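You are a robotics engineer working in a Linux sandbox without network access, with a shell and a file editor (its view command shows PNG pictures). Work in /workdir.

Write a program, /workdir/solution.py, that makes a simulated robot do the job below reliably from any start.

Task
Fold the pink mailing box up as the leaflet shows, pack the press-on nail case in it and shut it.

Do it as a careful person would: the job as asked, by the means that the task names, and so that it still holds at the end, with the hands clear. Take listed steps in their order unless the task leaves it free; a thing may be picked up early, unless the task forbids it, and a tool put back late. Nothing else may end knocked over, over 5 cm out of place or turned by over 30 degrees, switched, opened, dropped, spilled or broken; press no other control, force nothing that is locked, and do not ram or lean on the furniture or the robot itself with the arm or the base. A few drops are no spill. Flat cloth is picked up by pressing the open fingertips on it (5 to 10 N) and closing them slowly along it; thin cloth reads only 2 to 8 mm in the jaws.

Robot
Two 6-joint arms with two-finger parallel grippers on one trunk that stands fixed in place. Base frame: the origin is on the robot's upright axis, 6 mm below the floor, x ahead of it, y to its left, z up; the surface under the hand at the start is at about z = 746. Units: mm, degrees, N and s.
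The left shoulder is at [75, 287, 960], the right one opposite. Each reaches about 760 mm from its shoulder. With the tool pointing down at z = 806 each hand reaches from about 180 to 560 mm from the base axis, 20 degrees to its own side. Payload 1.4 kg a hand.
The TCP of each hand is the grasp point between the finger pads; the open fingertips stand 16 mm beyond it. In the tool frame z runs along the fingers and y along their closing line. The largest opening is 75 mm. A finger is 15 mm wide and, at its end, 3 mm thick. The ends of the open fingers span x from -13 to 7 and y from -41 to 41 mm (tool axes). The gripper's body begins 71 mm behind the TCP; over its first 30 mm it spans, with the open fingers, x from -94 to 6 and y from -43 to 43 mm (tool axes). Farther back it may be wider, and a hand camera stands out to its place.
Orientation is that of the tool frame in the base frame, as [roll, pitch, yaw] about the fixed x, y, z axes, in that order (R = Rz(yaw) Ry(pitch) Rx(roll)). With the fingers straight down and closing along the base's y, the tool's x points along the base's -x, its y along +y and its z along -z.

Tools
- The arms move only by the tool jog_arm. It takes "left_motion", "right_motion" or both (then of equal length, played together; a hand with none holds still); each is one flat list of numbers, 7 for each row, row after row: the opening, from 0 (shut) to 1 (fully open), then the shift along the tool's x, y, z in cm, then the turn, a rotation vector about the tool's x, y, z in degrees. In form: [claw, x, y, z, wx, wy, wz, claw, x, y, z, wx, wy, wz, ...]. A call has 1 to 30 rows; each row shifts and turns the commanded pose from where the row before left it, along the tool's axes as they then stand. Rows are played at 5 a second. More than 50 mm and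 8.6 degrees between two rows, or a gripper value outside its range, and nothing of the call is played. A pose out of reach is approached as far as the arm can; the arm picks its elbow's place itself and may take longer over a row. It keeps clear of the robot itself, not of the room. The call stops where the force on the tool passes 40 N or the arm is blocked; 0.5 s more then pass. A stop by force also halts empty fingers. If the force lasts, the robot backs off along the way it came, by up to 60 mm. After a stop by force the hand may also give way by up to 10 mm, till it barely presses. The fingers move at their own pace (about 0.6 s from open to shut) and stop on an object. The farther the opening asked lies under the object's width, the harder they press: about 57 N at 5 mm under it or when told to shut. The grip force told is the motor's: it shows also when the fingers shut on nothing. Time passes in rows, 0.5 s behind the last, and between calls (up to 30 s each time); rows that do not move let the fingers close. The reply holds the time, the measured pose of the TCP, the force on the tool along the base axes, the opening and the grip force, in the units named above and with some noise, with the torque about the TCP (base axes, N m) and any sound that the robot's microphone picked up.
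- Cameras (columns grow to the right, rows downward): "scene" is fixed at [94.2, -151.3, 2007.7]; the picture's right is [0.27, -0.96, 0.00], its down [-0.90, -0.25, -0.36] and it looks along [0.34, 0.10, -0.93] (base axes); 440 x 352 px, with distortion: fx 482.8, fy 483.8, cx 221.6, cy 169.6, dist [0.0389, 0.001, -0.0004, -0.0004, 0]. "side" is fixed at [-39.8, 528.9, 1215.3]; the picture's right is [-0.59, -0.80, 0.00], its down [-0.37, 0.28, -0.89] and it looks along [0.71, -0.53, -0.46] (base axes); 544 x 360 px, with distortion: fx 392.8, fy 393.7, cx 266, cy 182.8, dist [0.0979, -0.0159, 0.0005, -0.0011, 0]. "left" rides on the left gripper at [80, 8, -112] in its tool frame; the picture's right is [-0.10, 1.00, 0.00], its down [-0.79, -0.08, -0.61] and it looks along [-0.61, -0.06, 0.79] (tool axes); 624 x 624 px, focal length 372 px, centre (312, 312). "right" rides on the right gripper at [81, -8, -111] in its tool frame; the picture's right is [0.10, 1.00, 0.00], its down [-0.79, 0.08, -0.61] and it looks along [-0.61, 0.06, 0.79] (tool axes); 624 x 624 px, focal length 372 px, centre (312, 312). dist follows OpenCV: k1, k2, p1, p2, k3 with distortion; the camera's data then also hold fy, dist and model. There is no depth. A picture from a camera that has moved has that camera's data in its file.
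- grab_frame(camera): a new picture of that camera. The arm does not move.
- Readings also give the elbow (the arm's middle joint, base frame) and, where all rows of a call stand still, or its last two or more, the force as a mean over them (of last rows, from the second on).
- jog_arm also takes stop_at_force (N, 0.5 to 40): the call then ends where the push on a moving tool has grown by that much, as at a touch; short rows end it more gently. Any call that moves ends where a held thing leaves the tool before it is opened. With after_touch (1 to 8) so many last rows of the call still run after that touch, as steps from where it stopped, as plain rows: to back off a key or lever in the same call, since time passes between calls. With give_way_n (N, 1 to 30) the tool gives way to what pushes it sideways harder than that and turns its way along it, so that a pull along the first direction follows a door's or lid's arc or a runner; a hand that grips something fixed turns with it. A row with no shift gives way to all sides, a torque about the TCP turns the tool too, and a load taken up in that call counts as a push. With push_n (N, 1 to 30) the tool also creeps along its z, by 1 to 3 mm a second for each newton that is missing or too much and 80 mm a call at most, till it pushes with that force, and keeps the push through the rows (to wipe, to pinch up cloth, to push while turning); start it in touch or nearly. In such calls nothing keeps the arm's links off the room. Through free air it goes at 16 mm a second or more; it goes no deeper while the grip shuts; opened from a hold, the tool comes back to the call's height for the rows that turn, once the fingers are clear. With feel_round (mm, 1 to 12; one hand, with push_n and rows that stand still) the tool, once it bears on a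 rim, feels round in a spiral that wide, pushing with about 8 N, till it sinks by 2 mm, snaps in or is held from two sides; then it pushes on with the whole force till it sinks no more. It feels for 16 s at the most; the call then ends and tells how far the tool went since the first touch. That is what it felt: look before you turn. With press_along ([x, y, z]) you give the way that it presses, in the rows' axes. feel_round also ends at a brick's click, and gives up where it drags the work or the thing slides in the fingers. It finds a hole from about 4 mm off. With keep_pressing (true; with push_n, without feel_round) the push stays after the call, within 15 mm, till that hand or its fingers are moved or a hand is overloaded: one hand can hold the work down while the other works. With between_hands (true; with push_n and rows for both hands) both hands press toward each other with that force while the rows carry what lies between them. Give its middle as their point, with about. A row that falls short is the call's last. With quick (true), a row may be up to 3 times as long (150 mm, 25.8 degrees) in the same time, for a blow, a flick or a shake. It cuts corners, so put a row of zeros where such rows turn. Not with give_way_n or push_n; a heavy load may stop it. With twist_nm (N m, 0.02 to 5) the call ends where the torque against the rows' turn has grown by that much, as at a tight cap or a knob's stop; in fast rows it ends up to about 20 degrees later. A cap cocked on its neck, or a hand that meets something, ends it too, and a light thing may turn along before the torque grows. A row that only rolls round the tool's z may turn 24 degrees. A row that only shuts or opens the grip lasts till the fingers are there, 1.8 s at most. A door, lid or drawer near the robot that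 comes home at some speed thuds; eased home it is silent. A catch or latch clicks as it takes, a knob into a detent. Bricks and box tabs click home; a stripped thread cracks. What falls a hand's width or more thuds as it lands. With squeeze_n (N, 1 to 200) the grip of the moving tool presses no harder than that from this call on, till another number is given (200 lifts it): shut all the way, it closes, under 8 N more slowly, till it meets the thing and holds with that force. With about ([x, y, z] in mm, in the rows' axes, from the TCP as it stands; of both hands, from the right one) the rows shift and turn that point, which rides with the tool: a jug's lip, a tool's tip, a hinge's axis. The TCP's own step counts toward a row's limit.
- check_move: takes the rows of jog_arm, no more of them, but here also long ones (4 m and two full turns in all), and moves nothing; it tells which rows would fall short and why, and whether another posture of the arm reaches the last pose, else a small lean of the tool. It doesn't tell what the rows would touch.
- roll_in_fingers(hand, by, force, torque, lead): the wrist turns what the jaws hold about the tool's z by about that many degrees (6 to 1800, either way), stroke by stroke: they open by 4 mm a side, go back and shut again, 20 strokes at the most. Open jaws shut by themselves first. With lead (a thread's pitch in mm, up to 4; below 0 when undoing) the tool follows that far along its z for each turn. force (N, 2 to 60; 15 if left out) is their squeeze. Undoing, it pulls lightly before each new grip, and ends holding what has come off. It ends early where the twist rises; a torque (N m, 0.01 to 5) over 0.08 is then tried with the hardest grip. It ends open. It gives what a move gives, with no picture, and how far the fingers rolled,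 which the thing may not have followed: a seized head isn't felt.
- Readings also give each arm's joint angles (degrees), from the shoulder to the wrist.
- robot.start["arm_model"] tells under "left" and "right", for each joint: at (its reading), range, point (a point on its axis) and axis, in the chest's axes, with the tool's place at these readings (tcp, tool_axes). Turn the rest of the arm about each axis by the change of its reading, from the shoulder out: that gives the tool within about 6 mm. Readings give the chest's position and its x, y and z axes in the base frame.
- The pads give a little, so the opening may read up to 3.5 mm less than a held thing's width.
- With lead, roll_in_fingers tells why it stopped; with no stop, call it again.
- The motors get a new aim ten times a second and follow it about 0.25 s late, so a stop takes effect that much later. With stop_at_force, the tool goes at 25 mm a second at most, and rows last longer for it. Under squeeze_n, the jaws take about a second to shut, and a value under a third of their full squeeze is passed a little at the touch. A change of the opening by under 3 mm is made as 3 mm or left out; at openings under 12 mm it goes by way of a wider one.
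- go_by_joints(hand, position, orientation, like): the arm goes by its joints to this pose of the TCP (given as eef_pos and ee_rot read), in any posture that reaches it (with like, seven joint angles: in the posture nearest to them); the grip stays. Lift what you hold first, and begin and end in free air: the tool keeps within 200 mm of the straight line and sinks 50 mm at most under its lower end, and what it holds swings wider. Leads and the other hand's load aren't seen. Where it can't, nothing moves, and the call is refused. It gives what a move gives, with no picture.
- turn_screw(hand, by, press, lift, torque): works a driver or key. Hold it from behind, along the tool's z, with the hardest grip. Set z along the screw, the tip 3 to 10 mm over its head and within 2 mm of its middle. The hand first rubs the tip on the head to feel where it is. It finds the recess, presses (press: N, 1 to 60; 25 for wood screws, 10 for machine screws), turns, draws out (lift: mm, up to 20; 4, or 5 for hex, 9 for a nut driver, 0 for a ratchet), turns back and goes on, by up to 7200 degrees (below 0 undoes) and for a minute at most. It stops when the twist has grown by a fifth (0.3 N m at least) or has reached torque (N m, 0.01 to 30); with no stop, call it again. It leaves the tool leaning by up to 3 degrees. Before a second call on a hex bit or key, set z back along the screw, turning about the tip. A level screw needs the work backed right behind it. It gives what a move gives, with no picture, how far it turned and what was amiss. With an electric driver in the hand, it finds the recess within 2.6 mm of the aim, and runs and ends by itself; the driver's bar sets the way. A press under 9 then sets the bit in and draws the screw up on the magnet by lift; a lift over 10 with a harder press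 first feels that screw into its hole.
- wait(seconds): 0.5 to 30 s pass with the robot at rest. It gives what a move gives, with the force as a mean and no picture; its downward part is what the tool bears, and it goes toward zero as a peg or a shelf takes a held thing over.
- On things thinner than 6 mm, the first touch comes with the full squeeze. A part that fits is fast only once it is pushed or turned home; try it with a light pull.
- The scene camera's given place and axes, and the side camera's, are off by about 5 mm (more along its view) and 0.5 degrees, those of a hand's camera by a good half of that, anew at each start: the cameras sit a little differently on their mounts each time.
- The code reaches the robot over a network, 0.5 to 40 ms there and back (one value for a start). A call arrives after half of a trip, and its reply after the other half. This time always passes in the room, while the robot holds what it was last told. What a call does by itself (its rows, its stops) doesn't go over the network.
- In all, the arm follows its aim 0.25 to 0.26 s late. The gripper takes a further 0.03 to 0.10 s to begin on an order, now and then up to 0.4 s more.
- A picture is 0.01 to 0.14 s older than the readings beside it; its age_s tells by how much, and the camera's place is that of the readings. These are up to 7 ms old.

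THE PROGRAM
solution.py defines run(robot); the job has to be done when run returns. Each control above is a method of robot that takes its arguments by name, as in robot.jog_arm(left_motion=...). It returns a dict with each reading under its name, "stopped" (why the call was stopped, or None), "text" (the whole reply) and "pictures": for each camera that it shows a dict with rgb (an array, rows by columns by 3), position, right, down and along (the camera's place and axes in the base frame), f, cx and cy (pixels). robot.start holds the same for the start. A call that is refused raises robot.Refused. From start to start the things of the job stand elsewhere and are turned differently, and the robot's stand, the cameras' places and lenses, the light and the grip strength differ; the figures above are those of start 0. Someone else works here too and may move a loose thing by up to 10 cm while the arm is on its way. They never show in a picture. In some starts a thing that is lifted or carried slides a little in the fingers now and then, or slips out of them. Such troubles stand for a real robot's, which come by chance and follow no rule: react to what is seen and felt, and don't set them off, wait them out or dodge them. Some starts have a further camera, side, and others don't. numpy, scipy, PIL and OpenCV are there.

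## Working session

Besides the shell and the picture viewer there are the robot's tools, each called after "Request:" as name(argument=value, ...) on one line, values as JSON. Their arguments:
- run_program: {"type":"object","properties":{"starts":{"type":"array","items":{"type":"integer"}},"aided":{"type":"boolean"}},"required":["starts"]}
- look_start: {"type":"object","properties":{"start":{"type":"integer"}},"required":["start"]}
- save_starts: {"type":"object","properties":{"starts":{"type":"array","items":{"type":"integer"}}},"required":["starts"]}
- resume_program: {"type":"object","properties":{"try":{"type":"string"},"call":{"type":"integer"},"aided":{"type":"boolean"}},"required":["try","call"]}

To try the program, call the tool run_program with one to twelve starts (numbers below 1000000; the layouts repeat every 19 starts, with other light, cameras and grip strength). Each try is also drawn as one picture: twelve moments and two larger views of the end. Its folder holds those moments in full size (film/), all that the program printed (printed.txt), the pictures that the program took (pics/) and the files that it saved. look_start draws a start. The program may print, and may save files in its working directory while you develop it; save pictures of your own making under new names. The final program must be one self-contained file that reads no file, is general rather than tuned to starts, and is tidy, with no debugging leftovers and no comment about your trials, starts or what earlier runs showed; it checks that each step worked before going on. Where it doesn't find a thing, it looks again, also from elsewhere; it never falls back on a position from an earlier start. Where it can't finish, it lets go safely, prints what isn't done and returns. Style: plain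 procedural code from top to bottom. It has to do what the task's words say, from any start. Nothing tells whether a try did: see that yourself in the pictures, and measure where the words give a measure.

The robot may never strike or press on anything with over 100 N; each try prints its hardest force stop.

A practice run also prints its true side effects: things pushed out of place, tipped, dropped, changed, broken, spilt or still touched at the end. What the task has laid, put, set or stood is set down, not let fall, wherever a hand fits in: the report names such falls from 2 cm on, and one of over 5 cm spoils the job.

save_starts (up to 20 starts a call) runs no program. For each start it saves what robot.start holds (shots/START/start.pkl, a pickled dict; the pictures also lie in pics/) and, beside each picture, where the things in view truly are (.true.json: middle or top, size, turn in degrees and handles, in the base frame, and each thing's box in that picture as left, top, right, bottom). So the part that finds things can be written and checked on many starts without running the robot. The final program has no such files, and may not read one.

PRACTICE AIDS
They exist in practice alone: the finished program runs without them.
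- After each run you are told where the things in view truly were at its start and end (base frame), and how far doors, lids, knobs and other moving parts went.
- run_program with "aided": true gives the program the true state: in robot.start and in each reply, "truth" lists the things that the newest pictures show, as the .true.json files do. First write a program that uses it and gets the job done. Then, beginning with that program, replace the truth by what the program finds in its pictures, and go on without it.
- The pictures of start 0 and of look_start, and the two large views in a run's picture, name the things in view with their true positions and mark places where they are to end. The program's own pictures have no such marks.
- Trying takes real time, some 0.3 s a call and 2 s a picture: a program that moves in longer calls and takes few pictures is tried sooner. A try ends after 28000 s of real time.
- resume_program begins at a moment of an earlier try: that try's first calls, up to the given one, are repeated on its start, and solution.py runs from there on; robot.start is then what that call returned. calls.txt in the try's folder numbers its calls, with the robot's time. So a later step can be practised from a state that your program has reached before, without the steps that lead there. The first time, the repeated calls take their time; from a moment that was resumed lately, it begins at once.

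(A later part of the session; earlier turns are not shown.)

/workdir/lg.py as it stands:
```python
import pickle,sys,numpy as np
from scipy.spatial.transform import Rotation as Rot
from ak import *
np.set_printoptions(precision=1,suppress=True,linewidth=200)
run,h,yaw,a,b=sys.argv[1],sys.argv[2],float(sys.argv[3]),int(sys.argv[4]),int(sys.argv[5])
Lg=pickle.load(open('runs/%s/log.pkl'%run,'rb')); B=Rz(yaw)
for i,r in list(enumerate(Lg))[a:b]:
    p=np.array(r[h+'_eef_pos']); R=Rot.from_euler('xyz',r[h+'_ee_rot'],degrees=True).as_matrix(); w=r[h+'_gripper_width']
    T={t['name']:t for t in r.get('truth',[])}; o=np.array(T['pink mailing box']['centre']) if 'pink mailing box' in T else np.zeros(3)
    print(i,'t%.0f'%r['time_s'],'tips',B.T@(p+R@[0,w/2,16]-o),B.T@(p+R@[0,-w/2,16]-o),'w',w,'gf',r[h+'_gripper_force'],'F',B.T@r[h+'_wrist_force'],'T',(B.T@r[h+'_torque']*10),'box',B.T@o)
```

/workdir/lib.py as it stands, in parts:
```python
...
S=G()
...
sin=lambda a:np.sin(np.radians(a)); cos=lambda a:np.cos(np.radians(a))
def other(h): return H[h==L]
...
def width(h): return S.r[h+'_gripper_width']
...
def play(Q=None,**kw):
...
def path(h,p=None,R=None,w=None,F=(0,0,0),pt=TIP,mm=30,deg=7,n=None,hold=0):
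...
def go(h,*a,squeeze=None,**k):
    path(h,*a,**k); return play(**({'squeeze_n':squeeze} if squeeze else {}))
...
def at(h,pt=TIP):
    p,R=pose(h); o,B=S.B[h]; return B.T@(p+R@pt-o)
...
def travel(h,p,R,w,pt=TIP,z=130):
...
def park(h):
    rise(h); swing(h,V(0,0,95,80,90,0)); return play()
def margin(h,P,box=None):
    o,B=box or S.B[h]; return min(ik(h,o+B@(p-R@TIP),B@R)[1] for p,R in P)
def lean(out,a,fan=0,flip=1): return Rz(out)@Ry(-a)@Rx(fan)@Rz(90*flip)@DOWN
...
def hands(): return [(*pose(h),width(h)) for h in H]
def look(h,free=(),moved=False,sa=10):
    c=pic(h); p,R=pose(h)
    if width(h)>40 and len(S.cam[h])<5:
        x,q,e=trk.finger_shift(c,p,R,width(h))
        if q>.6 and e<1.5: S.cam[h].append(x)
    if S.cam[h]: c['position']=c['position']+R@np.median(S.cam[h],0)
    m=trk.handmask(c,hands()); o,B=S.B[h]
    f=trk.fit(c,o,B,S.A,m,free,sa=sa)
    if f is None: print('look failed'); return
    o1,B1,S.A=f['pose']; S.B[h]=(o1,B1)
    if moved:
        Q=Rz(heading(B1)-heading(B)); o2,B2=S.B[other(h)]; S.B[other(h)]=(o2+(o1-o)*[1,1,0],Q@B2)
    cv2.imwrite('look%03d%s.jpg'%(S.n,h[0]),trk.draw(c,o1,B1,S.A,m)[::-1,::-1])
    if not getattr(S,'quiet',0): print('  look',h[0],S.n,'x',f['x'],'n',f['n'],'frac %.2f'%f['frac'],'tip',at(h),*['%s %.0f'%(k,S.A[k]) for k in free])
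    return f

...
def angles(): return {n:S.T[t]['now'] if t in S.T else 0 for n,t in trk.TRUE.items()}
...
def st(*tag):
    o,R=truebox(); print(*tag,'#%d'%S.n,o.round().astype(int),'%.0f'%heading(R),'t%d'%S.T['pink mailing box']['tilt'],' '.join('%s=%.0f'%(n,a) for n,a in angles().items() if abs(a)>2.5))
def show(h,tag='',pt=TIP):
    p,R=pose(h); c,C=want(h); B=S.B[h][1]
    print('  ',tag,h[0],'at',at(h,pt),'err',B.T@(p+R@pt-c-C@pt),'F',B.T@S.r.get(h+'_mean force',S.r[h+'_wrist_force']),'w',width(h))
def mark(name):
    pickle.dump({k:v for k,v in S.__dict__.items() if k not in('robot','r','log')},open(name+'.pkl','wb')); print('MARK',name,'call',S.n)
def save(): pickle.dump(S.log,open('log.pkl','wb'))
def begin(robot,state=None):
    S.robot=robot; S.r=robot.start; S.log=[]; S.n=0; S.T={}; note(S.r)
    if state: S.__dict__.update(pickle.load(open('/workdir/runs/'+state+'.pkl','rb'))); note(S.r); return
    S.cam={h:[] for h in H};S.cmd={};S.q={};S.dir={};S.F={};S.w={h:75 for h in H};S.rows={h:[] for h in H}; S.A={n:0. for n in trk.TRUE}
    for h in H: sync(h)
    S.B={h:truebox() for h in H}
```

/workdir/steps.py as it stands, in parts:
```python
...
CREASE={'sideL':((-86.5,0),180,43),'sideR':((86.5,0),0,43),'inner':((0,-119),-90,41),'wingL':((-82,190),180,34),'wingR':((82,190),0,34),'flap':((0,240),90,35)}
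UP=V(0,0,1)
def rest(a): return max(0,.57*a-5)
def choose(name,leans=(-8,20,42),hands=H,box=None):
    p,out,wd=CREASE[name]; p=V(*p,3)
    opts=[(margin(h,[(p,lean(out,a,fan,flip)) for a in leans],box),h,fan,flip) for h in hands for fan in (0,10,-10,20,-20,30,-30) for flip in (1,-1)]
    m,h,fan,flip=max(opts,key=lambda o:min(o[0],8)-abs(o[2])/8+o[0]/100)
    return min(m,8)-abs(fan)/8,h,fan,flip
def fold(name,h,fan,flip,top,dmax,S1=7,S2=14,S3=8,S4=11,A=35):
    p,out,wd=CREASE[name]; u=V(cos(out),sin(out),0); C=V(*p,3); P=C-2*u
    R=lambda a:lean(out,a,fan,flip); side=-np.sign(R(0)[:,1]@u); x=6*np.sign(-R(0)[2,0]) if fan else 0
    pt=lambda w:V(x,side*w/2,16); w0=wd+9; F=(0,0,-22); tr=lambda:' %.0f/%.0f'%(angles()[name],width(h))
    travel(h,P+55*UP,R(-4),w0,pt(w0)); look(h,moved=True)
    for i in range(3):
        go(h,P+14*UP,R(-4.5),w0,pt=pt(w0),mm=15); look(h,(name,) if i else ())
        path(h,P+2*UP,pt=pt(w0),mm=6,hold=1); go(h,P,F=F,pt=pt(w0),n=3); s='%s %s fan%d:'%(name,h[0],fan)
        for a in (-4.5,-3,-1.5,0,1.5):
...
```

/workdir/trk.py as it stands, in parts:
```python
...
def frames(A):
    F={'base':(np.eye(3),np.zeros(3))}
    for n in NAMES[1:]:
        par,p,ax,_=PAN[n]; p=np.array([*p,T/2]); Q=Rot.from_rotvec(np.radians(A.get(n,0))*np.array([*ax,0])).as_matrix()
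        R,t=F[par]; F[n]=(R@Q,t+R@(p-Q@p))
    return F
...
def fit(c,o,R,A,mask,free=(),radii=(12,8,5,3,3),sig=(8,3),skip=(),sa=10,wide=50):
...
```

Request:
run_program(starts=[7,16], aided=true)

```text
start 7: the program ran to its end; ended at 90 s after 65 calls; force stops 0; side effects: none; picture: runs/019_start7/film.png
truly, at the start (base frame, mm): pink mailing box middle [517.0, 9.0, 734.0], turned 48.0 degrees; press-on nail case middle [643.0, -288.0, 744.0], turned -94.0 degrees; pink mailing box inside top [515.0, 11.0, 736.0], turned 48.0 degrees; pink mailing box left lid wing middle [318.0, 56.0, 734.0], turned to 0.0 degrees (shut 90.0, open 0.0); pink mailing box lid flap middle [325.0, 182.0, 734.0], turned to 0.0 degrees (shut 90.0, open 0.0); pink mailing box lid middle [386.0, 127.0, 734.0], turned to 0.0 degrees (shut 90.0, open 0.0); pink mailing box left back ear middle [377.0, -10.0, 734.0], turned to 0.0 degrees (shut 90.0, open 0.0); pink mailing box back wall middle [449.0, 70.0, 734.0], turned to -0.0 degrees (shut 90.0, open 0.0); pink mailing box right lid wing middle [449.0, 202.0, 734.0], turned to 0.0 degrees (shut 90.0, open 0.0); pink mailing box right back ear middle [522.0, 150.0, 734.0], turned to 0.0 degrees (shut 90.0, open 0.0); pink mailing box left side middle [444.0, -71.0, 734.0], turned to 0.0 degrees (shut 90.0, open 0.0); pink mailing box right side middle [589.0, 90.0, 734.0], turned to 0.0 degrees (shut 90.0, open 0.0); pink mailing box front wall middle [584.0, -51.0, 734.0], turned to -0.0 degrees (shut 90.0, open 0.0); pink mailing box left front ear middle [513.0, -133.0, 734.0], turned to -0.0 degrees (shut 90.0, open 0.0); pink mailing box wall top middle [602.0, -68.0, 734.0], turned to -0.0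 degrees (shut 90.0, open 0.0); pink mailing box right front ear middle [658.0, 28.0, 734.0], turned to -0.0 degrees (shut 90.0, open 0.0)
truly, at the end (base frame, mm): pink mailing box middle [515.0, 0.0, 735.0], turned 48.0 degrees; press-on nail case middle [643.0, -288.0, 744.0], turned -94.0 degrees; pink mailing box inside top [514.0, 1.0, 736.0], turned 48.0 degrees; pink mailing box right lid wing middle [436.0, 179.0, 750.0], turned to 96.2 degrees (shut 90.0, open 0.0); pink mailing box lid middle [384.0, 118.0, 734.0], turned to 0.0 degrees (shut 90.0, open 0.0); pink mailing box lid flap middle [324.0, 172.0, 735.0], turned to 0.2 degrees (shut 90.0, open 0.0); pink mailing box right back ear middle [521.0, 140.0, 735.0], turned to 0.0 degrees (shut 90.0, open 0.0); pink mailing box back wall middle [448.0, 61.0, 735.0], turned to -0.0 degrees (shut 90.0, open 0.0); pink mailing box left lid wing middle [328.0, 60.0, 751.0], turned to 95.7 degrees (shut 90.0, open 0.0); pink mailing box right side middle [588.0, 80.0, 735.0], turned to 0.0 degrees (shut 90.0, open 0.0); pink mailing box left back ear middle [376.0, -20.0, 735.0], turned to 0.0 degrees (shut 90.0, open 0.0); pink mailing box left side middle [443.0, -81.0, 735.0], turned to 0.0 degrees (shut 90.0, open 0.0); pink mailing box right front ear middle [656.0, 18.0, 735.0], turned to 0.0 degrees (shut 90.0, open 0.0); pink mailing box front wall middle [583.0, -61.0, 735.0], turned to 0.0 degrees (shut 90.0, open 0.0); pink mailing box wall top middle [601.0, -78.0, 735.0], turned to 0.0 degrees (shut 90.0, open 0.0); pink mailing box left front ear middle [512.0, -143.0, 735.0], turned to 0.0 degrees (shut 90.0, open 0.0)
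truly, parts that move: pink mailing box left lid wing turns from 90 (shut) to 0 (open) degrees: 0 at the start, 0 to 172 on the way, 95.7 at the end; pink mailing box lid flap turns from 90 (shut) to 0 (open) degrees: 0 at the start, 0 to 0.2 on the way, 0.2 at the end; pink mailing box lid turns from 90 (shut) to 0 (open) degrees: 0 at the start, 0 to 0.1 on the way, 0 at the end; pink mailing box left back ear turns from 90 (shut) to 0 (open) degrees: 0 at the start, 0 to 0 on the way, 0 at the end; pink mailing box back wall turns from 90 (shut) to 0 (open) degrees: -0 at the start, -0.1 to -0 on the way, -0 at the end; pink mailing box right lid wing turns from 90 (shut) to 0 (open) degrees: 0 at the start, 0 to 172 on the way, 96.2 at the end; pink mailing box right back ear turns from 90 (shut) to 0 (open) degrees: 0 at the start, 0 to 0 on the way, 0 at the end; pink mailing box left side turns from 90 (shut) to 0 (open) degrees: 0 at the start, 0 to 0 on the way, 0 at the end
wingL l fan0: 0/32 > 19/32 41/32 rest 15
   est 16 d 38: |-2 15/67(3) |14 47/59(6) |28 69/44(16)
   est 31 d 41: |-2 46/63(1) |8 85/46(2) |16 106/38(2) |24 118/34(1) |30 120/33(3) |35 122/33(2) |35,30 129/29 |33,23 145/22 |23,18 162/16 |3,15 172/12 rest 96
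   est 97
MARK wingL call 34
wingR l fan0: 0/33 > 18/33 41/32 rest 16
   est 14 d 38: |-2 17/68(1) |14 48/58(6) |28 72/46(13)
   est 34 d 41: |-2 39/67(0) |8 86/47(2) |16 114/37(-1) |24 116/36(1) |30 119/35(2) |35 121/35(2) |35,30 135/28 |33,24 149/21 |23,19 160/18 |3,16 172/14 rest 96
   est 96
MARK wingR call 65
end #65 [515   0 734] 48 t0 wingL=96 wingR=96

start 16: the program ran to its end; ended at 97 s after 69 calls; force stops 1, the hardest at 40 N; side effects: none; picture: runs/019_start16/film.png
truly, at the start (base frame, mm): pink mailing box middle [347.0, 76.0, 744.0], turned 40.0 degrees; press-on nail case middle [381.0, -203.0, 754.0], turned 118.0 degrees; pink mailing box inside top [346.0, 77.0, 746.0], turned 40.0 degrees; pink mailing box back wall middle [288.0, 145.0, 744.0], turned to -0.0 degrees (shut 90.0, open 0.0); pink mailing box left front ear middle [325.0, -65.0, 744.0], turned to -0.0 degrees (shut 90.0, open 0.0); pink mailing box right back ear middle [371.0, 214.0, 744.0], turned to 0.0 degrees (shut 90.0, open 0.0); pink mailing box lid middle [233.0, 210.0, 744.0], turned to 0.0 degrees (shut 90.0, open 0.0); pink mailing box left back ear middle [206.0, 74.0, 744.0], turned to 0.0 degrees (shut 90.0, open 0.0); pink mailing box right side middle [429.0, 146.0, 744.0], turned to 0.0 degrees (shut 90.0, open 0.0); pink mailing box right lid wing middle [306.0, 276.0, 744.0], turned to 0.0 degrees (shut 90.0, open 0.0); pink mailing box left side middle [265.0, 6.0, 744.0], turned to 0.0 degrees (shut 90.0, open 0.0); pink mailing box left lid wing middle [156.0, 148.0, 744.0], turned to 0.0 degrees (shut 90.0, open 0.0); pink mailing box front wall middle [406.0, 7.0, 744.0], turned to -0.0 degrees (shut 90.0, open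 0.0); pink mailing box inner wall middle [438.0, -31.0, 744.0], turned to 0.0 degrees (shut 90.0, open 0.0); pink mailing box wall top middle [422.0, -12.0, 744.0], turned to -0.0 degrees (shut 90.0, open 0.0); pink mailing box lid flap middle [180.0, 272.0, 744.0], turned to 0.0 degrees (shut 90.0, open 0.0)
truly, at the end (base frame, mm): pink mailing box middle [311.0, 59.0, 744.0], turned 39.0 degrees; press-on nail case middle [381.0, -203.0, 754.0], turned 118.0 degrees; pink mailing box inside top [310.0, 60.0, 746.0], turned 39.0 degrees; pink mailing box right side middle [393.0, 125.0, 756.0], turned to 32.0 degrees (shut 90.0, open 0.0); pink mailing box right back ear middle [336.0, 195.0, 755.0], turned to 0.0 degrees (shut 90.0, open 0.0); pink mailing box right front ear middle [451.0, 52.0, 756.0], turned to 0.1 degrees (shut 90.0, open 0.0); pink mailing box front wall middle [368.0, -12.0, 744.0], turned to 0.1 degrees (shut 90.0, open 0.0); pink mailing box back wall middle [254.0, 129.0, 744.0], turned to -0.0 degrees (shut 90.0, open 0.0); pink mailing box wall top middle [384.0, -31.0, 744.0], turned to -0.0 degrees (shut 90.0, open 0.0); pink mailing box right lid wing middle [275.0, 260.0, 744.0], turned to 0.1 degrees (shut 90.0, open 0.0); pink mailing box inner wall middle [399.0, -50.0, 744.0], turned to -0.0 degrees (shut 90.0, open 0.0); pink mailing box left side middle [236.0, -2.0, 763.0], turned to 60.4 degrees (shut 90.0, open 0.0); pink mailing box lid middle [200.0, 196.0, 744.0], turned to -0.0 degrees (shut 90.0, open 0.0); pink mailing box left back ear middle [179.0, 68.0, 763.0], turned to 0.0 degrees (shut 90.0, open 0.0); pink mailing box left front ear middle [294.0, -75.0, 763.0], turned to -0.0 degrees (shut 90.0, open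 0.0); leaflet middle [668.0, 216.0, 875.0], turned -60.0 degrees
truly, parts that move: pink mailing box back wall turns from 90 (shut) to 0 (open) degrees: -0 at the start, -0 to 0.1 on the way, -0 at the end; pink mailing box left front ear turns from 90 (shut) to 0 (open) degrees: -0 at the start, -0 to -0 on the way, -0 at the end; pink mailing box right back ear turns from 90 (shut) to 0 (open) degrees: 0 at the start, 0 to 0 on the way, 0 at the end; pink mailing box lid turns from 90 (shut) to 0 (open) degrees: 0 at the start, 0 to 0 on the way, -0 at the end; pink mailing box left back ear turns from 90 (shut) to 0 (open) degrees: 0 at the start, 0 to 0 on the way, 0 at the end; pink mailing box right side turns from 90 (shut) to 0 (open) degrees: 0 at the start, 0 to 65.3 on the way, 32 at the end; pink mailing box right lid wing turns from 90 (shut) to 0 (open) degrees: 0 at the start, 0 to 0.1 on the way, 0.1 at the end; pink mailing box left side turns from 90 (shut) to 0 (open) degrees: 0 at the start, 0 to 121 on the way, 60.4 at the end
sideL l fan0: 0/42 > 19/42 41/39 rest 14
   est 14 d 29: |-2 14/69(1) |14 40/62(3) |28 63/54(7)
   est 32 d 34: |-2 29/69(1) |8 48/62(4) |16 63/56(6) |24 84/43(10) |30 106/29(12) |35 111/29(11) |35,24 121/21 rest 61
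   est 62
MARK sideL call 31
sideR l fan0: 0/45 > 20/44 40/40 rest 14
   est 15 d 29: |-2 15/67(3) |14 40/60(7) |28 50/46(21)
  ! 49 stopped in row 8 (left hand): the force on the tool passed its limit at 40 N (the readings []
   est 26 d 34: |-2 24/66(4) |8 42/56(11) |16 48/42(26) |24 54/34(35) |30 60/34(35) |35 64/34(35)
   est 32 d 34: |-2 24/42(30) |8 37/38(34) |16 45/37(34) |24 54/35(36) |30 60/35(36) |35 65/35(36)
   est 32 d 34: |-2 24/42(30) |8 37/38(34) |16 45/37(34) |24 54/35(36) |30 60/35(36) |35 65/35(36) |35,24 32/46 rest 32
   est 32
MARK sideR call 69
end #69 [311  59 742] 39 t0 sideL=60 sideR=32
```

```bash
cd /workdir; python lg.py 019_start16 left 40 27 56
```

```text
27 t47 tips [135.5   8.1   9. ] [83.   7.2 16.5] w 53.0 gf 0.1 F [ 0.6 -1.2  0.1] T [ 0.3  0.2 -0.2] box [ 332.  -159.8  744. ]
28 t49 tips [136.7   9.4  -6.4] [84.6  8.7 -0.1] w 52.5 gf 0.0 F [-2.4  1.5 22.3] T [-1.3 -2.3  0.4] box [ 332.  -159.8  744. ]
29 t50 tips [127.2   8.3  -5.4] [82.8  7.8  0.2] w 44.8 gf 4.8 F [ 0.2  1.5 19.6] T [ 0.5  3.6 -0.8] box [ 332.7 -160.4  744. ]
30 t52 tips [124.7  10.2   5.6] [81.4  9.8 -2.5] w 44.0 gf 10.8 F [ 2.1 -1.7 18.2] T [ 1.   5.1 -1.1] box [ 332.7 -160.4  744. ]
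31 t54 tips [118.9  11.4  14.8] [85.7 10.8 -6.5] w 39.5 gf 13.8 F [ 4.1 -0.9 17.6] T [ 2.4  2.8 -0.9] box [ 331.3 -160.5  744. ]
32 t55 tips [132.7  14.2  29.1] [85.8 13.4 -2.4] w 56.5 gf 0.1 F [ 0.3  1.8 -0.3] T [ 0.5 -0.4 -0.1] box [ 330.6 -159.9  744. ]
33 t57 tips [137.3   8.5  13.7] [62.7  6.7 20.9] w 75.0 gf 0.0 F [-0.9  1.9  1. ] T [-0.1 -0.2  0.2] box [ 327.7 -160.1  744. ]
34 t59 tips [132.3   9.3  -6.3] [57.6  7.9  0.6] w 75.0 gf 0.1 F [ 2.  -0.5 23.1] T [ 0.9  8.2 -0.1] box [ 327.7 -160.1  744. ]
35 t60 tips [125.8   8.8  -6.3] [59.1  7.8  0.5] w 67.0 gf 12.0 F [ 1.2  0.2 20.4] T [0.4 6.5 0.8] box [ 327.7 -160.1  744. ]
36 t62 tips [120.1   8.9   9. ] [61.3  8.1 -1.5] w 59.8 gf 6.6 F [ 3.1 -1.1 16.7] T [ 0.5  4.5 -0.1] box [ 325.6 -159.6  744. ]
37 t64 tips [117.1   9.8  14.7] [74.6  8.7 -4.2] w 46.5 gf 2.7 F [ 3.8  0.2 10.9] T [ 1.6  1.4 -1.2] box [ 316.4 -159.7  744. ]
38 t66 tips [146.9   7.7  14.3] [72.3  7.2 22.3] w 75.0 gf 0.1 F [-0.8  1.3  0.3] T [-0.1 -0.   0.3] box [ 308.4 -158.3  744. ]
39 t69 tips [131.8   4.1  -3.7] [57.2  3.5  3.5] w 75.0 gf 0.2 F [ 0.2 -0.3  0.1] T [-0.1  0.1  0.1] box [ 308.4 -158.3  744. ]
40 t70 tips [132.    4.2  -3.6] [57.4  3.5  3.6] w 75.0 gf 0.1 F [-0.9 -0.   0.7] T [ 0.1  0.2 -0.1] box [ 308.4 -158.3  744. ]
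41 t71 tips [124.    3.   -4.9] [58.2  4.1  1. ] w 66.0 gf 5.6 F [-0.1  1.5 15.9] T [0.1 5.  0.3] box [ 309.2 -158.9  744. ]
42 t72 tips [119.6   2.    5. ] [64.1  2.9 -0.4] w 55.8 gf 2.4 F [ 1.7 -2.7 18. ] T [ 2.9  5.  -0.2] box [ 306.2 -157.8  744. ]
43 t74 tips [118.6   1.9   7.7] [77.6  2.3 -2.4] w 42.2 gf 3.8 F [ 4.  -2.2 14. ] T [ 1.5  1.9 -1.3] box [ 298.4 -157.7  744. ]
44 t75 tips [117.1   3.8  10.2] [84.8  3.7 -2. ] w 34.5 gf 15.9 F [ 5.3 -1.7 14.5] T [ 0.2  1.9 -0.5] box [ 285.  -158.2  744. ]
45 t76 tips [115.    4.5  12. ] [84.2  4.5 -3.6] w 34.5 gf 10.4 F [ 5.  -0.4 16. ] T [ 0.   1.3 -0.7] box [ 285.  -158.2  744. ]
46 t77 tips [113.2   5.   13.6] [83.7  5.  -4.3] w 34.5 gf 10.4 F [ 6.  -1.7 17. ] T [ 0.6  0.4 -0.9] box [ 285.  -158.2  744. ]
47 t80 tips [157.5   2.2  15.5] [83.5  3.1 23.4] w 74.5 gf 0.1 F [-1.8  3.7  0.8] T [-0.1 -0.3  0.2] box [ 279.1 -155.9  744. ]
48 t82 tips [161.2  -3.4  -6.3] [87.1 -1.8  1. ] w 74.5 gf 0.1 F [ 1.1  0.9 20. ] T [ 0.3  6.8 -0.2] box [ 279.1 -155.9  744. ]
49 t84 tips [129.8  -2.3  -4.4] [88.3 -0.8  0. ] w 41.8 gf 1.4 F [-2.7  0.5 16.9] T [ 0.4  3.9 -0.4] box [ 281.3 -156.4  744. ]
50 t86 tips [121.2  -3.2   2. ] [83.9 -2.4 -1.1] w 37.5 gf 5.9 F [ 2.4 -1.9 16.3] T [ 0.5  2.9 -0.4] box [ 281.9 -155.6  744. ]
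51 t87 tips [119.5  -2.8   5.5] [83.4 -2.  -2.7] w 37.0 gf 5.4 F [ 3.9 -1.3 14.6] T [0.7 2.4 0. ] box [ 281.9 -155.6  744. ]
52 t89 tips [117.3  -1.6   9.5] [84.5 -1.1 -2.7] w 35.0 gf 10.6 F [ 3.5 -1.  14.2] T [0.8 2.1 0.2] box [ 281.3 -156.4  744. ]
53 t90 tips [115.6  -0.7  11. ] [84.2 -0.2 -4.3] w 35.0 gf 10.0 F [ 4.  -1.3 17.3] T [ 1.1  1.3 -0.6] box [ 281.3 -156.4  744. ]
54 t91 tips [113.9  -0.2  12.7] [83.9  0.3 -5.3] w 35.0 gf 10.3 F [ 4.7 -1.2 16.8] T [ 1.4  0.9 -0.8] box [ 281.3 -156.4  744. ]
55 t93 tips [118.6   3.   17.7] [79.5  3.8 -6.2] w 45.8 gf 0.0 F [ 4.5 -0.1 20.3] T [0.7 1.5 0.1] box [ 276.9 -155.4  744. ]
```

```bash
cd /workdir; python - <<'E'
s=open('steps.py').read()
i=s.index('def fold(')
s=s[:i]+'''def fold(name,h,fan,flip,top,dmax,S1=7,S2=14,S3=8,S4=11,A=35,fz=22):
    p,out,wd=CREASE[name]; u=V(cos(out),sin(out),0); C=V(*p,3)
    R=lambda a:lean(out,a,fan,flip); side=-np.sign(R(0)[:,1]@u); x=6*np.sign(-R(0)[2,0]) if fan else 0
    pt=lambda w:V(x,side*w/2,16); tr=lambda:' %.0f/%.0f'%(angles()[name],width(h))
    def rock(a,w,cmd,sq=None,hold=1,f=fz): return go(h,at(h,pt(width(h))),R(a),cmd,(0,0,-f),pt(w),deg=3,hold=hold,squeeze=sq)
    def pin(d,a,w):
        path(h,C-d*u+UP,R(a),w,pt=pt(w),mm=6,hold=1); go(h,C-d*u-3*UP,F=(0,0,-fz),pt=pt(w),n=3)
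    w0=wd+9; travel(h,C+55*UP,R(-4),w0,pt(w0)); look(h,moved=True)
    for i in range(3):
        go(h,C+14*UP,R(-4.5),w0,pt=pt(w0),mm=15); look(h,(name,) if i else ()); pin(2,-4.5,w0); s='%s %s fan%d:'%(name,h[0],fan)
        for a in (-4.5,-3,-1.5,0,1.5):
            rock(a,wd,0,S1,3); w=width(h); s+=tr()
            if w<wd+3: break
        rock(15,w,0,S2,0); s+=' >'+tr()
        if width(h)>wd-12: rock(38,w,0,hold=0); s+=tr()
        held=width(h)>wd-12
        go(h,at(h,pt(width(h))),None,w0+4,(0,0,-3),pt(w0+4),n=3,hold=2); print(s,'rest %.0f'%angles()[name])
        if held: break
    S.A[name]=rest(42); slid=lambda a:'(%.0f)'%((V(wd*cos(angles()[name]),wd*sin(angles()[name]))@[cos(a),sin(a)]-width(h))/cos(a)+d)
    for i in range(3):
        d=min(dmax,70-wd*cos(S.A[name]))
        go(h,C-d*u+14*UP,R(-1),75,pt=pt(75),mm=12); look(h,(name,)); d=min(dmax,70-wd*cos(S.A[name])); s='   est %.0f d %.0f:'%(S.A[name],d)
        pin(d,-1,75); w=d+wd*cos(S.A[name]); last=S.A[name]>26; shut=d*cos(A)+1
        for a in ((-1,8,16,24,30,A) if last else (-1,14,28)):
            rock(a,w,max(shut,d*cos(a)-3),S3,3 if a<0 else 1); w=width(h); s+=' |%.0f'%a+tr()+slid(a); w-=4
        if last and width(h)<shut+5: break
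        go(h,at(h,pt(width(h))),None,75,(0,0,-3),pt(75),n=3,hold=1); S.A[name]=rest(65); print(s)
    r=min(wd-6,d*sin(A)+2)
    for th in [t for t in (135,150,163) if t<top-5]+[top]:
        E=V(d+r*cos(th)+1.5*sin(th),r*sin(th)-1.5*cos(th)-1.5); a=min(A,np.degrees(np.arctan2(E[1],E[0]))); w=np.linalg.norm(E)
        rock(a,w,w-2,S4,2); s+=' |%.0f,%.0f'%(a,w)+tr()
    S.A[name]=rest(top); go(h,at(h,pt(width(h))),R(30),d+20,(0,0,-6),pt(d+20),n=6,hold=1); go(h,C-d*u+55*UP,R(10),pt=pt(d+20)); print(s,'rest %.0f'%angles()[name])
    S.A[name]=angles()[name]; look(h,(name,),True); print('   est %.0f'%S.A[name])
'''
open('steps.py','w').write(s)
E
cat > solution.py <<'E'
import sys; sys.path.insert(0,'/workdir')
from steps import *
def run(robot):
    begin(robot); S.quiet=1; last=None
    for n,top,d in (('sideL',136,36),('sideR',136,36)):
        m,h,fan,flip=choose(n)
        if last!=h: park(other(h))
        last=h; fold(n,h,fan,flip,top,d); mark(n)
    st('end'); save()
E
```

```text
(no output)
```

Request:
run_program(starts=[16,8], aided=true)

```text
start 16: the program ran to its end; ended at 107 s after 78 calls; force stops 0; side effects: none; picture: runs/020_start16/film.png
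truly, at the start (base frame, mm): pink mailing box middle [347.0, 76.0, 744.0], turned 40.0 degrees; press-on nail case middle [381.0, -203.0, 754.0], turned 118.0 degrees; pink mailing box inside top [346.0, 77.0, 746.0], turned 40.0 degrees; pink mailing box back wall middle [288.0, 145.0, 744.0], turned to -0.0 degrees (shut 90.0, open 0.0); pink mailing box left front ear middle [325.0, -65.0, 744.0], turned to -0.0 degrees (shut 90.0, open 0.0); pink mailing box right back ear middle [371.0, 214.0, 744.0], turned to 0.0 degrees (shut 90.0, open 0.0); pink mailing box lid middle [233.0, 210.0, 744.0], turned to 0.0 degrees (shut 90.0, open 0.0); pink mailing box left back ear middle [206.0, 74.0, 744.0], turned to 0.0 degrees (shut 90.0, open 0.0); pink mailing box right side middle [429.0, 146.0, 744.0], turned to 0.0 degrees (shut 90.0, open 0.0); pink mailing box right lid wing middle [306.0, 276.0, 744.0], turned to 0.0 degrees (shut 90.0, open 0.0); pink mailing box left side middle [265.0, 6.0, 744.0], turned to 0.0 degrees (shut 90.0, open 0.0); pink mailing box left lid wing middle [156.0, 148.0, 744.0], turned to 0.0 degrees (shut 90.0, open 0.0); pink mailing box front wall middle [406.0, 7.0, 744.0], turned to -0.0 degrees (shut 90.0, open 0.0); pink mailing box inner wall middle [438.0, -31.0, 744.0], turned to 0.0 degrees (shut 90.0, open 0.0); pink mailing box wall top middle [422.0, -12.0, 744.0], turned to -0.0 degrees (shut 90.0, open 0.0); pink mailing box lid flap middle [180.0, 272.0, 744.0], turned to 0.0 degrees (shut 90.0, open 0.0)
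truly, at the end (base frame, mm): pink mailing box middle [333.0, 70.0, 744.0], turned 40.0 degrees; press-on nail case middle [381.0, -203.0, 754.0], turned 118.0 degrees; pink mailing box inside top [332.0, 71.0, 746.0], turned 40.0 degrees; pink mailing box right side middle [404.0, 129.0, 765.0], turned to 74.1 degrees (shut 90.0, open 0.0); pink mailing box right back ear middle [346.0, 199.0, 765.0], turned to -0.8 degrees (shut 90.0, open 0.0); pink mailing box right front ear middle [464.0, 58.0, 765.0], turned to -0.7 degrees (shut 90.0, open 0.0); pink mailing box back wall middle [275.0, 140.0, 744.0], turned to -0.0 degrees (shut 90.0, open 0.0); pink mailing box front wall middle [391.0, 0.0, 744.0], turned to 0.1 degrees (shut 90.0, open 0.0); pink mailing box wall top middle [407.0, -19.0, 744.0], turned to -0.0 degrees (shut 90.0, open 0.0); pink mailing box inner wall middle [423.0, -37.0, 744.0], turned to -0.0 degrees (shut 90.0, open 0.0); pink mailing box left side middle [260.0, 9.0, 764.0], turned to 67.9 degrees (shut 90.0, open 0.0); pink mailing box right lid wing middle [293.0, 270.0, 744.0], turned to 0.0 degrees (shut 90.0, open 0.0); pink mailing box left back ear middle [203.0, 78.0, 764.0], turned to 0.0 degrees (shut 90.0, open 0.0); pink mailing box left front ear middle [320.0, -62.0, 764.0], turned to 0.0 degrees (shut 90.0, open 0.0); pink mailing box lid middle [220.0, 205.0, 744.0], turned to 0.0 degrees (shut 90.0, open 0.0); pink mailing box left lid wing middle [143.0, 144.0, 744.0], turned to 0.0 degrees (shut 90.0, open 0.0)
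truly, parts that move: pink mailing box back wall turns from 90 (shut) to 0 (open) degrees: -0 at the start, -0 to 0.1 on the way, -0 at the end; pink mailing box left front ear turns from 90 (shut) to 0 (open) degrees: -0 at the start, -0 to 0.1 on the way, 0 at the end; pink mailing box right back ear turns from 90 (shut) to 0 (open) degrees: 0 at the start, -4.2 to 0 on the way, -0.8 at the end; pink mailing box lid turns from 90 (shut) to 0 (open) degrees: 0 at the start, -0.1 to 0 on the way, 0 at the end; pink mailing box left back ear turns from 90 (shut) to 0 (open) degrees: 0 at the start, 0 to 0 on the way, 0 at the end; pink mailing box right side turns from 90 (shut) to 0 (open) degrees: 0 at the start, 0 to 136.7 on the way, 74.1 at the end; pink mailing box right lid wing turns from 90 (shut) to 0 (open) degrees: 0 at the start, 0 to 0 on the way, 0 at the end; pink mailing box left side turns from 90 (shut) to 0 (open) degrees: 0 at the start, 0 to 131.4 on the way, 67.9 at the end
sideL l fan0: 0/42 > 17/41 40/38 rest 12
   est 13 d 28: |-1 12/66(4) |14 35/64(4) |28 60/56(6)
   est 26 d 31: |-1 26/68(1) |14 53/59(5) |28 94/38(9)
   est 45 d 36: |-1 51/58(4) |8 92/34(5) |16 104/32(4) |24 111/31(4) |30 115/31(5) |35 119/30(4) |35,26 131/24 rest 68
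   est 70
MARK sideL call 39
sideR l fan0: 0/43 > 20/42 41/40 rest 16
   est 15 d 28: |-1 18/68(2) |14 41/59(7) |28 55/48(17)
   est 26 d 31: |-1 26/68(1) |8 43/62(5) |16 55/55(9) |24 67/49(12) |30 74/43(18) |35 78/40(21)
   est 40 d 36: |-1 62/55(0) |8 97/37(-1) |16 114/34(-6) |24 127/30(-7) |30 127/29(-4) |35 125/30(-1) |35,26 137/24 rest 74
   est 75
MARK sideR call 78
end #78 [333  70 742] 40 t0 sideL=68 sideR=74

start 8: the program ran to its end; ended at 95 s after 68 calls; force stops 0; side effects: none; picture: runs/020_start8/film.png
truly, at the start (base frame, mm): pink mailing box middle [404.0, 152.0, 746.0], turned 61.0 degrees; press-on nail case middle [563.0, -47.0, 756.0], turned -124.0 degrees; pink mailing box inside top [403.0, 153.0, 748.0], turned 61.0 degrees; pink mailing box back wall middle [325.0, 196.0, 746.0], turned to -0.0 degrees (shut 90.0, open 0.0); pink mailing box lid middle [250.0, 237.0, 746.0], turned to 0.0 degrees (shut 90.0, open 0.0); pink mailing box left back ear middle [273.0, 101.0, 746.0], turned to 0.0 degrees (shut 90.0, open 0.0); pink mailing box left lid wing middle [200.0, 152.0, 746.0], turned to 0.0 degrees (shut 90.0, open 0.0); pink mailing box lid flap middle [179.0, 276.0, 746.0], turned to 0.0 degrees (shut 90.0, open 0.0); pink mailing box right lid wing middle [295.0, 324.0, 746.0], turned to 0.0 degrees (shut 90.0, open 0.0); pink mailing box right back ear middle [377.0, 290.0, 746.0], turned to 0.0 degrees (shut 90.0, open 0.0); pink mailing box left side middle [352.0, 57.0, 746.0], turned to 0.0 degrees (shut 90.0, open 0.0); pink mailing box right side middle [456.0, 247.0, 746.0], turned to 0.0 degrees (shut 90.0, open 0.0); pink mailing box front wall middle [484.0, 108.0, 746.0], turned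 to -0.0 degrees (shut 90.0, open 0.0); pink mailing box left front ear middle [433.0, 12.0, 746.0], turned to -0.0 degrees (shut 90.0, open 0.0); pink mailing box wall top middle [505.0, 96.0, 746.0], turned to -0.0 degrees (shut 90.0, open 0.0); pink mailing box right front ear middle [537.0, 202.0, 746.0], turned to -0.0 degrees (shut 90.0, open 0.0)
truly, at the end (base frame, mm): pink mailing box middle [402.0, 156.0, 746.0], turned 61.0 degrees; press-on nail case middle [563.0, -47.0, 756.0], turned -124.0 degrees; pink mailing box inside top [401.0, 156.0, 748.0], turned 61.0 degrees; pink mailing box right side middle [448.0, 237.0, 767.0], turned to 71.0 degrees (shut 90.0, open 0.0); pink mailing box right back ear middle [369.0, 281.0, 767.0], turned to 0.0 degrees (shut 90.0, open 0.0); pink mailing box right front ear middle [529.0, 192.0, 767.0], turned to -0.0 degrees (shut 90.0, open 0.0); pink mailing box back wall middle [323.0, 200.0, 746.0], turned to -0.0 degrees (shut 90.0, open 0.0); pink mailing box front wall middle [481.0, 111.0, 746.0], turned to 0.1 degrees (shut 90.0, open 0.0); pink mailing box wall top middle [503.0, 99.0, 746.0], turned to -0.0 degrees (shut 90.0, open 0.0); pink mailing box inner wall middle [524.0, 87.0, 746.0], turned to -0.0 degrees (shut 90.0, open 0.0); pink mailing box left side middle [353.0, 68.0, 763.0], turned to 51.7 degrees (shut 90.0, open 0.0); pink mailing box right lid wing middle [294.0, 329.0, 746.0], turned to 0.0 degrees (shut 90.0, open 0.0); pink mailing box lid middle [248.0, 242.0, 746.0], turned to 0.0 degrees (shut 90.0, open 0.0); pink mailing box left back ear middle [275.0, 113.0, 763.0], turned to 0.0 degrees (shut 90.0, open 0.0); pink mailing box left front ear middle [434.0, 23.0, 763.0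], turned to 0.0 degrees (shut 90.0, open 0.0); leaflet middle [587.0, 396.0, 878.0], turned -52.0 degrees
truly, parts that move: pink mailing box back wall turns from 90 (shut) to 0 (open) degrees: -0 at the start, -0 to 0.1 on the way, -0 at the end; pink mailing box lid turns from 90 (shut) to 0 (open) degrees: 0 at the start, 0 to 0 on the way, 0 at the end; pink mailing box left back ear turns from 90 (shut) to 0 (open) degrees: 0 at the start, 0 to 0 on the way, 0 at the end; pink mailing box left lid wing turns from 90 (shut) to 0 (open) degrees: 0 at the start, 0 to 0 on the way, 0 at the end; pink mailing box lid flap turns from 90 (shut) to 0 (open) degrees: 0 at the start, 0 to 0 on the way, 0 at the end; pink mailing box right lid wing turns from 90 (shut) to 0 (open) degrees: 0 at the start, 0 to 0 on the way, 0 at the end; pink mailing box right back ear turns from 90 (shut) to 0 (open) degrees: 0 at the start, 0 to 0 on the way, 0 at the end; pink mailing box left side turns from 90 (shut) to 0 (open) degrees: 0 at the start, 0 to 104.2 on the way, 51.7 at the end
sideL l fan0: 0/42 > 18/41 42/39 rest 15
   est 17 d 29: |-1 15/69(1) |14 40/62(5) |28 60/53(10)
   est 30 d 33: |-1 27/68(2) |8 43/62(6) |16 55/55(10) |24 69/46(15) |30 74/41(21) |35 91/31(24) |35,23 104/20 rest 52
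   est 53
MARK sideL call 32
sideR l fan0: -0/41 > 17/40 41/40 rest 15
   est 16 d 29: |-1 15/67(3) |14 39/60(7) |28 57/50(15)
   est 25 d 31: |-1 25/67(3) |14 52/57(8) |28 101/26(16)
   est 46 d 36: |-1 83/37(4) |8 97/35(1) |16 107/32(2) |24 114/30(3) |30 118/30(3) |35 121/30(4) |35,26 133/23 rest 71
   est 70
MARK sideR call 68
end #68 [402 156 744] 61 t0 sideL=52 sideR=71
```

```bash
cd /workdir; cat > steps.py <<'E'
from lib import *
CREASE={'sideL':((-86.5,0),180,43),'sideR':((86.5,0),0,43),'inner':((0,-119),-90,41),'wingL':((-82,190),180,34),'wingR':((82,190),0,34),'flap':((0,240),90,35)}
UP=V(0,0,1)
def rest(a): return max(0,.57*a-4)
def choose(name,leans=(-8,20,42),hands=H,box=None):
    p,out,wd=CREASE[name]; p=V(*p,3)
    opts=[(margin(h,[(p,lean(out,a,fan,flip)) for a in leans],box),h,fan,flip) for h in hands for fan in (0,10,-10,20,-20,30,-30) for flip in (1,-1)]
    m,h,fan,flip=max(opts,key=lambda o:min(o[0],8)-abs(o[2])/8+o[0]/100)
    return min(m,8)-abs(fan)/8,h,fan,flip
def fold(name,h,fan,flip,goal,top=0):
    p,out,wd=CREASE[name]; u=V(cos(out),sin(out),0); C=V(*p,3)
    R=lambda a:lean(out,a,fan,flip); side=-np.sign(R(0)[:,1]@u); x=6*np.sign(-R(0)[2,0]) if fan else 0
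    pt=lambda w:V(x,side*w/2,16)
    def rock(a,w,cmd,sq=None,hold=0,f=22):
        go(h,at(h,pt(width(h))),R(a),cmd,(0,0,-f),pt(w),deg=4,hold=hold,squeeze=sq); S.s+=' %.0f:%.0f/%.0f'%(a,angles()[name],width(h)); return width(h)
    def pin(d,a,w):
        path(h,C-d*u+UP,R(a),w,pt=pt(w),mm=6,hold=1); go(h,C-d*u-3*UP,F=(0,0,-22),pt=pt(w),n=3)
    travel(h,C+55*UP,R(-4),wd+12,pt(wd+12)); look(h,moved=True); guess=[S.A[name]]
    for i in range(8):
        wide=guess[-1]>35; d=min(wd+10,69-wd*cos(guess[-1])) if wide else 2; w=75 if wide else wd+12
        go(h,C-d*u+16*UP,R(-3),w,pt=pt(w),mm=15); look(h,(name,),True,guess); a=S.A[name]
        print('  %s %s fan%d est %.0f true %.0f'%(name,h[0],fan,a,angles()[name]),S.s); S.s=''
        if a>=goal: break
        if a<35:
            w=wd*cos(a); pin(2,-4.5 if a<8 else -3,w+9)
            for l in (-4.5,-3,-1.5,0,1.5) if a<8 else (-3,):
                if rock(l,w,0,7,3)<w+3: break
            w=width(h)
            if rock(15,w,0,14)>w-12: rock(42,w-3,0)
            go(h,at(h,pt(width(h))),None,wd+13,(0,0,-3),pt(wd+13),n=3,hold=2); guess=[a,rest(a+45)]
        else:
            d=min(wd+10 if top>140 else 36,69-wd*cos(a)); pin(d,-1,75); w=d+wd*cos(a)
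            for l in (-1,8,16,24,35): w=rock(l,w-4,d*cos(l)-3,8,3 if l<0 else 1)
            r=min(wd-6,d*sin(35)+2)
            for th in [t for t in (135,150,163) if t<top-5]+[top]:
                E=V(d+r*cos(th)+1.5*sin(th),r*sin(th)-1.5*cos(th)-1.5); w=np.linalg.norm(E)
                rock(min(35,np.degrees(np.arctan2(E[1],E[0]))),w,w-2,11,2)
            go(h,at(h,pt(width(h))),R(30),75,(0,0,-4),pt(75),n=6,hold=1); guess=[a,(a+rest(top))/2,rest(top)]
    path(h,at(h)+50*UP); play()
    return S.A[name]>=goal
def best(h,pts,Rs):
    m=[margin(h,[(p,R) for p in pts]) for R in Rs]
    i=max(range(len(Rs)),key=lambda i:min(m[i],10)-i*.01); print('  best',h[0],i,'margin %.0f'%m[i]); return Rs[i]
def hold(h,p,R,f):
    travel(h,p+50*UP,R,0); look(h)
    path(h,p,mm=12); go(h,p-3*UP,F=(0,0,-f),n=3); go(h,at(h),F=(0,0,-f),n=1); show(h,'hold')
def ear(h,name):
    sx=1 if name[-1]=='R' else -1; sy=-1 if name[0]=='f' else 1; side='side'+name[-1]
    def P(a,r=32,off=4):
        R,t=trk.frames({**S.A,name:a})[name]; return R@V(sx*102,sy*(65.7+r),-off)+t
    R=best(h,[P(0,32,25),P(90),P(160)],[lean(0,a,0,f) for a in (0,10,-10,20,-20,30) for f in (sy,-sy)])
    travel(h,P(0,32,25)+45*UP,R,0); look(h); path(h,P(0,32,25),mm=15); s=''
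    for a in range(0,161,20):
        n=P(a,32,3)-P(a); go(h,P(a),F=1.2*n*(a>0),n=2); s+=' %.0f'%angles()[name]
    go(h,hold=1,F=1.2*n); s+=' %.0f'%angles()[name]
    path(h,P(130),n=2); go(h,P(130)+50*UP); st(name+s); S.A[name]=angles()[name]
E
python - <<'E'
s=open('/workdir/lib.py').read()
s=s.replace("def look(h,free=(),moved=False,sa=10):","def look(h,free=(),moved=False,guess=None,sa=8):")
s=s.replace("""    f=trk.fit(c,o,B,S.A,m,free,sa=sa)
    if f is None: print('look failed'); return
""","""    fs=[trk.fit(c,o,B,A,m,free,sa=sa) for A in ([{**S.A,free[0]:g} for g in guess] if guess else [S.A])]; fs=[f for f in fs if f]
    if not fs: print('look failed'); return
    f=max(fs,key=lambda f:f['good'].sum()-.3*(~f['good']).sum())
""")
s=s.replace("S.cam={h:[] for h in H};","S.s='';S.cam={h:[] for h in H};")
open('/workdir/lib.py','w').write(s)
E
cat > solution.py <<'E'
import sys; sys.path.insert(0,'/workdir')
from steps import *
def run(robot):
    begin(robot); S.quiet=1; park(Rr)
    for n in ('sideL','sideR'):
        m,h,fan,flip=choose(n,hands=(L,)); fold(n,h,fan,flip,64,136)
    park(L); mark('sides')
    hold(Rr,V(0,-135,3),best(Rr,[V(0,-135,3)],[lean(90,20,fan,f) for fan in (0,20,-20) for f in (1,-1)]),15)
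    ear(L,'bearL'); ear(L,'bearR'); park(L); park(Rr); mark('bears')
    hold(L,V(0,140,3),best(L,[V(0,140,3)],[lean(-90,20,fan,f) for fan in (0,20,-20) for f in (1,-1)]),15)
    ear(Rr,'fearL'); ear(Rr,'fearR'); park(Rr); park(L); mark('ears')
    st('end'); save()
E
```

```text
(no output)
```

Request:
run_program(starts=[16], aided=true)

```text
start 16: the program ran to its end; ended at 215 s after 155 calls; force stops 0; side effects: none; picture: runs/021_start16/film.png
truly, at the start (base frame, mm): pink mailing box middle [347.0, 76.0, 744.0], turned 40.0 degrees; press-on nail case middle [381.0, -203.0, 754.0], turned 118.0 degrees; pink mailing box inside top [346.0, 77.0, 746.0], turned 40.0 degrees; pink mailing box back wall middle [288.0, 145.0, 744.0], turned to -0.0 degrees (shut 90.0, open 0.0); pink mailing box left front ear middle [325.0, -65.0, 744.0], turned to -0.0 degrees (shut 90.0, open 0.0); pink mailing box right back ear middle [371.0, 214.0, 744.0], turned to 0.0 degrees (shut 90.0, open 0.0); pink mailing box lid middle [233.0, 210.0, 744.0], turned to 0.0 degrees (shut 90.0, open 0.0); pink mailing box left back ear middle [206.0, 74.0, 744.0], turned to 0.0 degrees (shut 90.0, open 0.0); pink mailing box right side middle [429.0, 146.0, 744.0], turned to 0.0 degrees (shut 90.0, open 0.0); pink mailing box right lid wing middle [306.0, 276.0, 744.0], turned to 0.0 degrees (shut 90.0, open 0.0); pink mailing box left side middle [265.0, 6.0, 744.0], turned to 0.0 degrees (shut 90.0, open 0.0); pink mailing box left lid wing middle [156.0, 148.0, 744.0], turned to 0.0 degrees (shut 90.0, open 0.0); pink mailing box front wall middle [406.0, 7.0, 744.0], turned to -0.0 degrees (shut 90.0, open 0.0); pink mailing box inner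 wall middle [438.0, -31.0, 744.0], turned to 0.0 degrees (shut 90.0, open 0.0); pink mailing box wall top middle [422.0, -12.0, 744.0], turned to -0.0 degrees (shut 90.0, open 0.0); pink mailing box lid flap middle [180.0, 272.0, 744.0], turned to 0.0 degrees (shut 90.0, open 0.0)
truly, at the end (base frame, mm): pink mailing box middle [351.0, 86.0, 744.0], turned 52.0 degrees; press-on nail case middle [381.0, -203.0, 754.0], turned 118.0 degrees; pink mailing box inside top [349.0, 87.0, 746.0], turned 52.0 degrees; pink mailing box right back ear middle [336.0, 214.0, 765.0], turned to 1.4 degrees (shut 90.0, open 0.0); pink mailing box right lid wing middle [269.0, 273.0, 744.0], turned to 0.0 degrees (shut 90.0, open 0.0); pink mailing box right side middle [407.0, 159.0, 765.0], turned to 73.3 degrees (shut 90.0, open 0.0); pink mailing box lid middle [211.0, 194.0, 744.0], turned to 0.0 degrees (shut 90.0, open 0.0); pink mailing box back wall middle [279.0, 141.0, 744.0], turned to -0.0 degrees (shut 90.0, open 0.0); pink mailing box lid flap middle [147.0, 243.0, 744.0], turned to 0.0 degrees (shut 90.0, open 0.0); pink mailing box left back ear middle [221.0, 66.0, 764.0], turned to -1.1 degrees (shut 90.0, open 0.0); pink mailing box left front ear middle [366.0, -45.0, 764.0], turned to 1.3 degrees (shut 90.0, open 0.0); pink mailing box left lid wing middle [149.0, 118.0, 744.0], turned to 0.0 degrees (shut 90.0, open 0.0); pink mailing box right front ear middle [481.0, 103.0, 765.0], turned to -1.3 degrees (shut 90.0, open 0.0); pink mailing box left side middle [293.0, 11.0, 764.0], turned to 67.7 degrees (shut 90.0, open 0.0); pink mailing box front wall middle [422.0, 30.0, 744.0], turned to -0.0 degrees (shut 90.0, open 0.0); leaflet middle [668.0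, 216.0, 875.0], turned -60.0 degrees
truly, parts that move: pink mailing box back wall turns from 90 (shut) to 0 (open) degrees: -0 at the start, -3.4 to 1.9 on the way, -0 at the end; pink mailing box left front ear turns from 90 (shut) to 0 (open) degrees: -0 at the start, -0 to 7.8 on the way, 1.3 at the end; pink mailing box right back ear turns from 90 (shut) to 0 (open) degrees: 0 at the start, -2 to 12.9 on the way, 1.4 at the end; pink mailing box lid turns from 90 (shut) to 0 (open) degrees: 0 at the start, -0.3 to 1.1 on the way, 0 at the end; pink mailing box left back ear turns from 90 (shut) to 0 (open) degrees: 0 at the start, -1.1 to 0 on the way, -1.1 at the end; pink mailing box right side turns from 90 (shut) to 0 (open) degrees: 0 at the start, 0 to 135.3 on the way, 73.3 at the end; pink mailing box right lid wing turns from 90 (shut) to 0 (open) degrees: 0 at the start, 0 to 0 on the way, 0 at the end; pink mailing box left side turns from 90 (shut) to 0 (open) degrees: 0 at the start, 0 to 131.1 on the way, 67.7 at the end
  sideL l fan0 est 1 true 0 
  sideL l fan0 est 18 true 18  -4:0/42 15:17/42 42:45/39
  sideL l fan0 est 22 true 22  -3:14/47 15:25/40 42:52/39
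  sideL l fan0 est 28 true 29  -3:21/48 15:34/39 42:63/38
  sideL l fan0 est 37 true 36  -3:27/37 15:45/36 42:74/34
  sideL l fan0 est 69 true 68  -1:36/66 8:64/54 16:101/32 24:112/29 35:124/25 35:131/22
  sideR l fan0 est -0 true 0 
  sideR l fan0 est 20 true 18  -4:1/47 -3:2/47 -2:3/47 0:6/47 2:7/47 15:22/46 42:46/38
  sideR l fan0 est 34 true 31  -3:18/40 15:37/39 42:65/37
  sideR l fan0 est 40 true 40  -3:32/39 15:52/34 42:81/31
  sideR l fan0 est 74 true 73  -1:56/60 8:90/41 16:114/33 24:128/29 35:135/25 35:135/25
MARK sides call 87
  best r 1 margin 13
   hold r at [   1.2 -135.2   -3.2] err [-0.2 -0.1  0. ] F [-0.9  0.7 16. ] w 0.0
  best l 1 margin 48
  ! 92  ["row 12 (row 12: the arm would meet the robot's body; short by 14.0 mm and 0.0 degrees)"]
  ! 95  ["row 1 (row 1: the arm would meet the robot's body; short by 7.0 mm and 0.0 degrees)"]
bearL 0 -1 -1 -1 -1 -1 -1 -1 -1 -1 #106 [338  73 742] 41 t0 sideL=66 sideR=73
  best l 1 margin 47
bearR -1 1 10 13 12 2 2 2 2 2 #119 [332  69 742] 44 t0 sideL=66 sideR=74
MARK bears call 121
  best l 0 margin 15
  ! 124  ["row 5 (row 5: the arm would meet the robot's body; short by 4.0 mm and 0.0 degrees)"]
  ! 126  ["row 1 (row 1: the arm would meet the robot's body; short by 15.0 mm and 4.0 degrees)"]
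   hold l at [ -0.3 144.1   7.2] err [-1.  -1.1  0.8] F [0.5 0.4 3.6] w 0.0
  best r 0 margin 26
fearL 4 7 8 4 2 2 1 1 1 1 #140 [350  86 742] 52 t0 sideL=68 sideR=73
  best r 6 margin 27
fearR -1 -1 -1 -1 -1 -1 -1 -1 -1 -1 #153 [351  86 742] 52 t0 sideL=68 sideR=73
MARK ears call 155
end #155 [351  86 742] 52 t0 sideL=68 sideR=73
```

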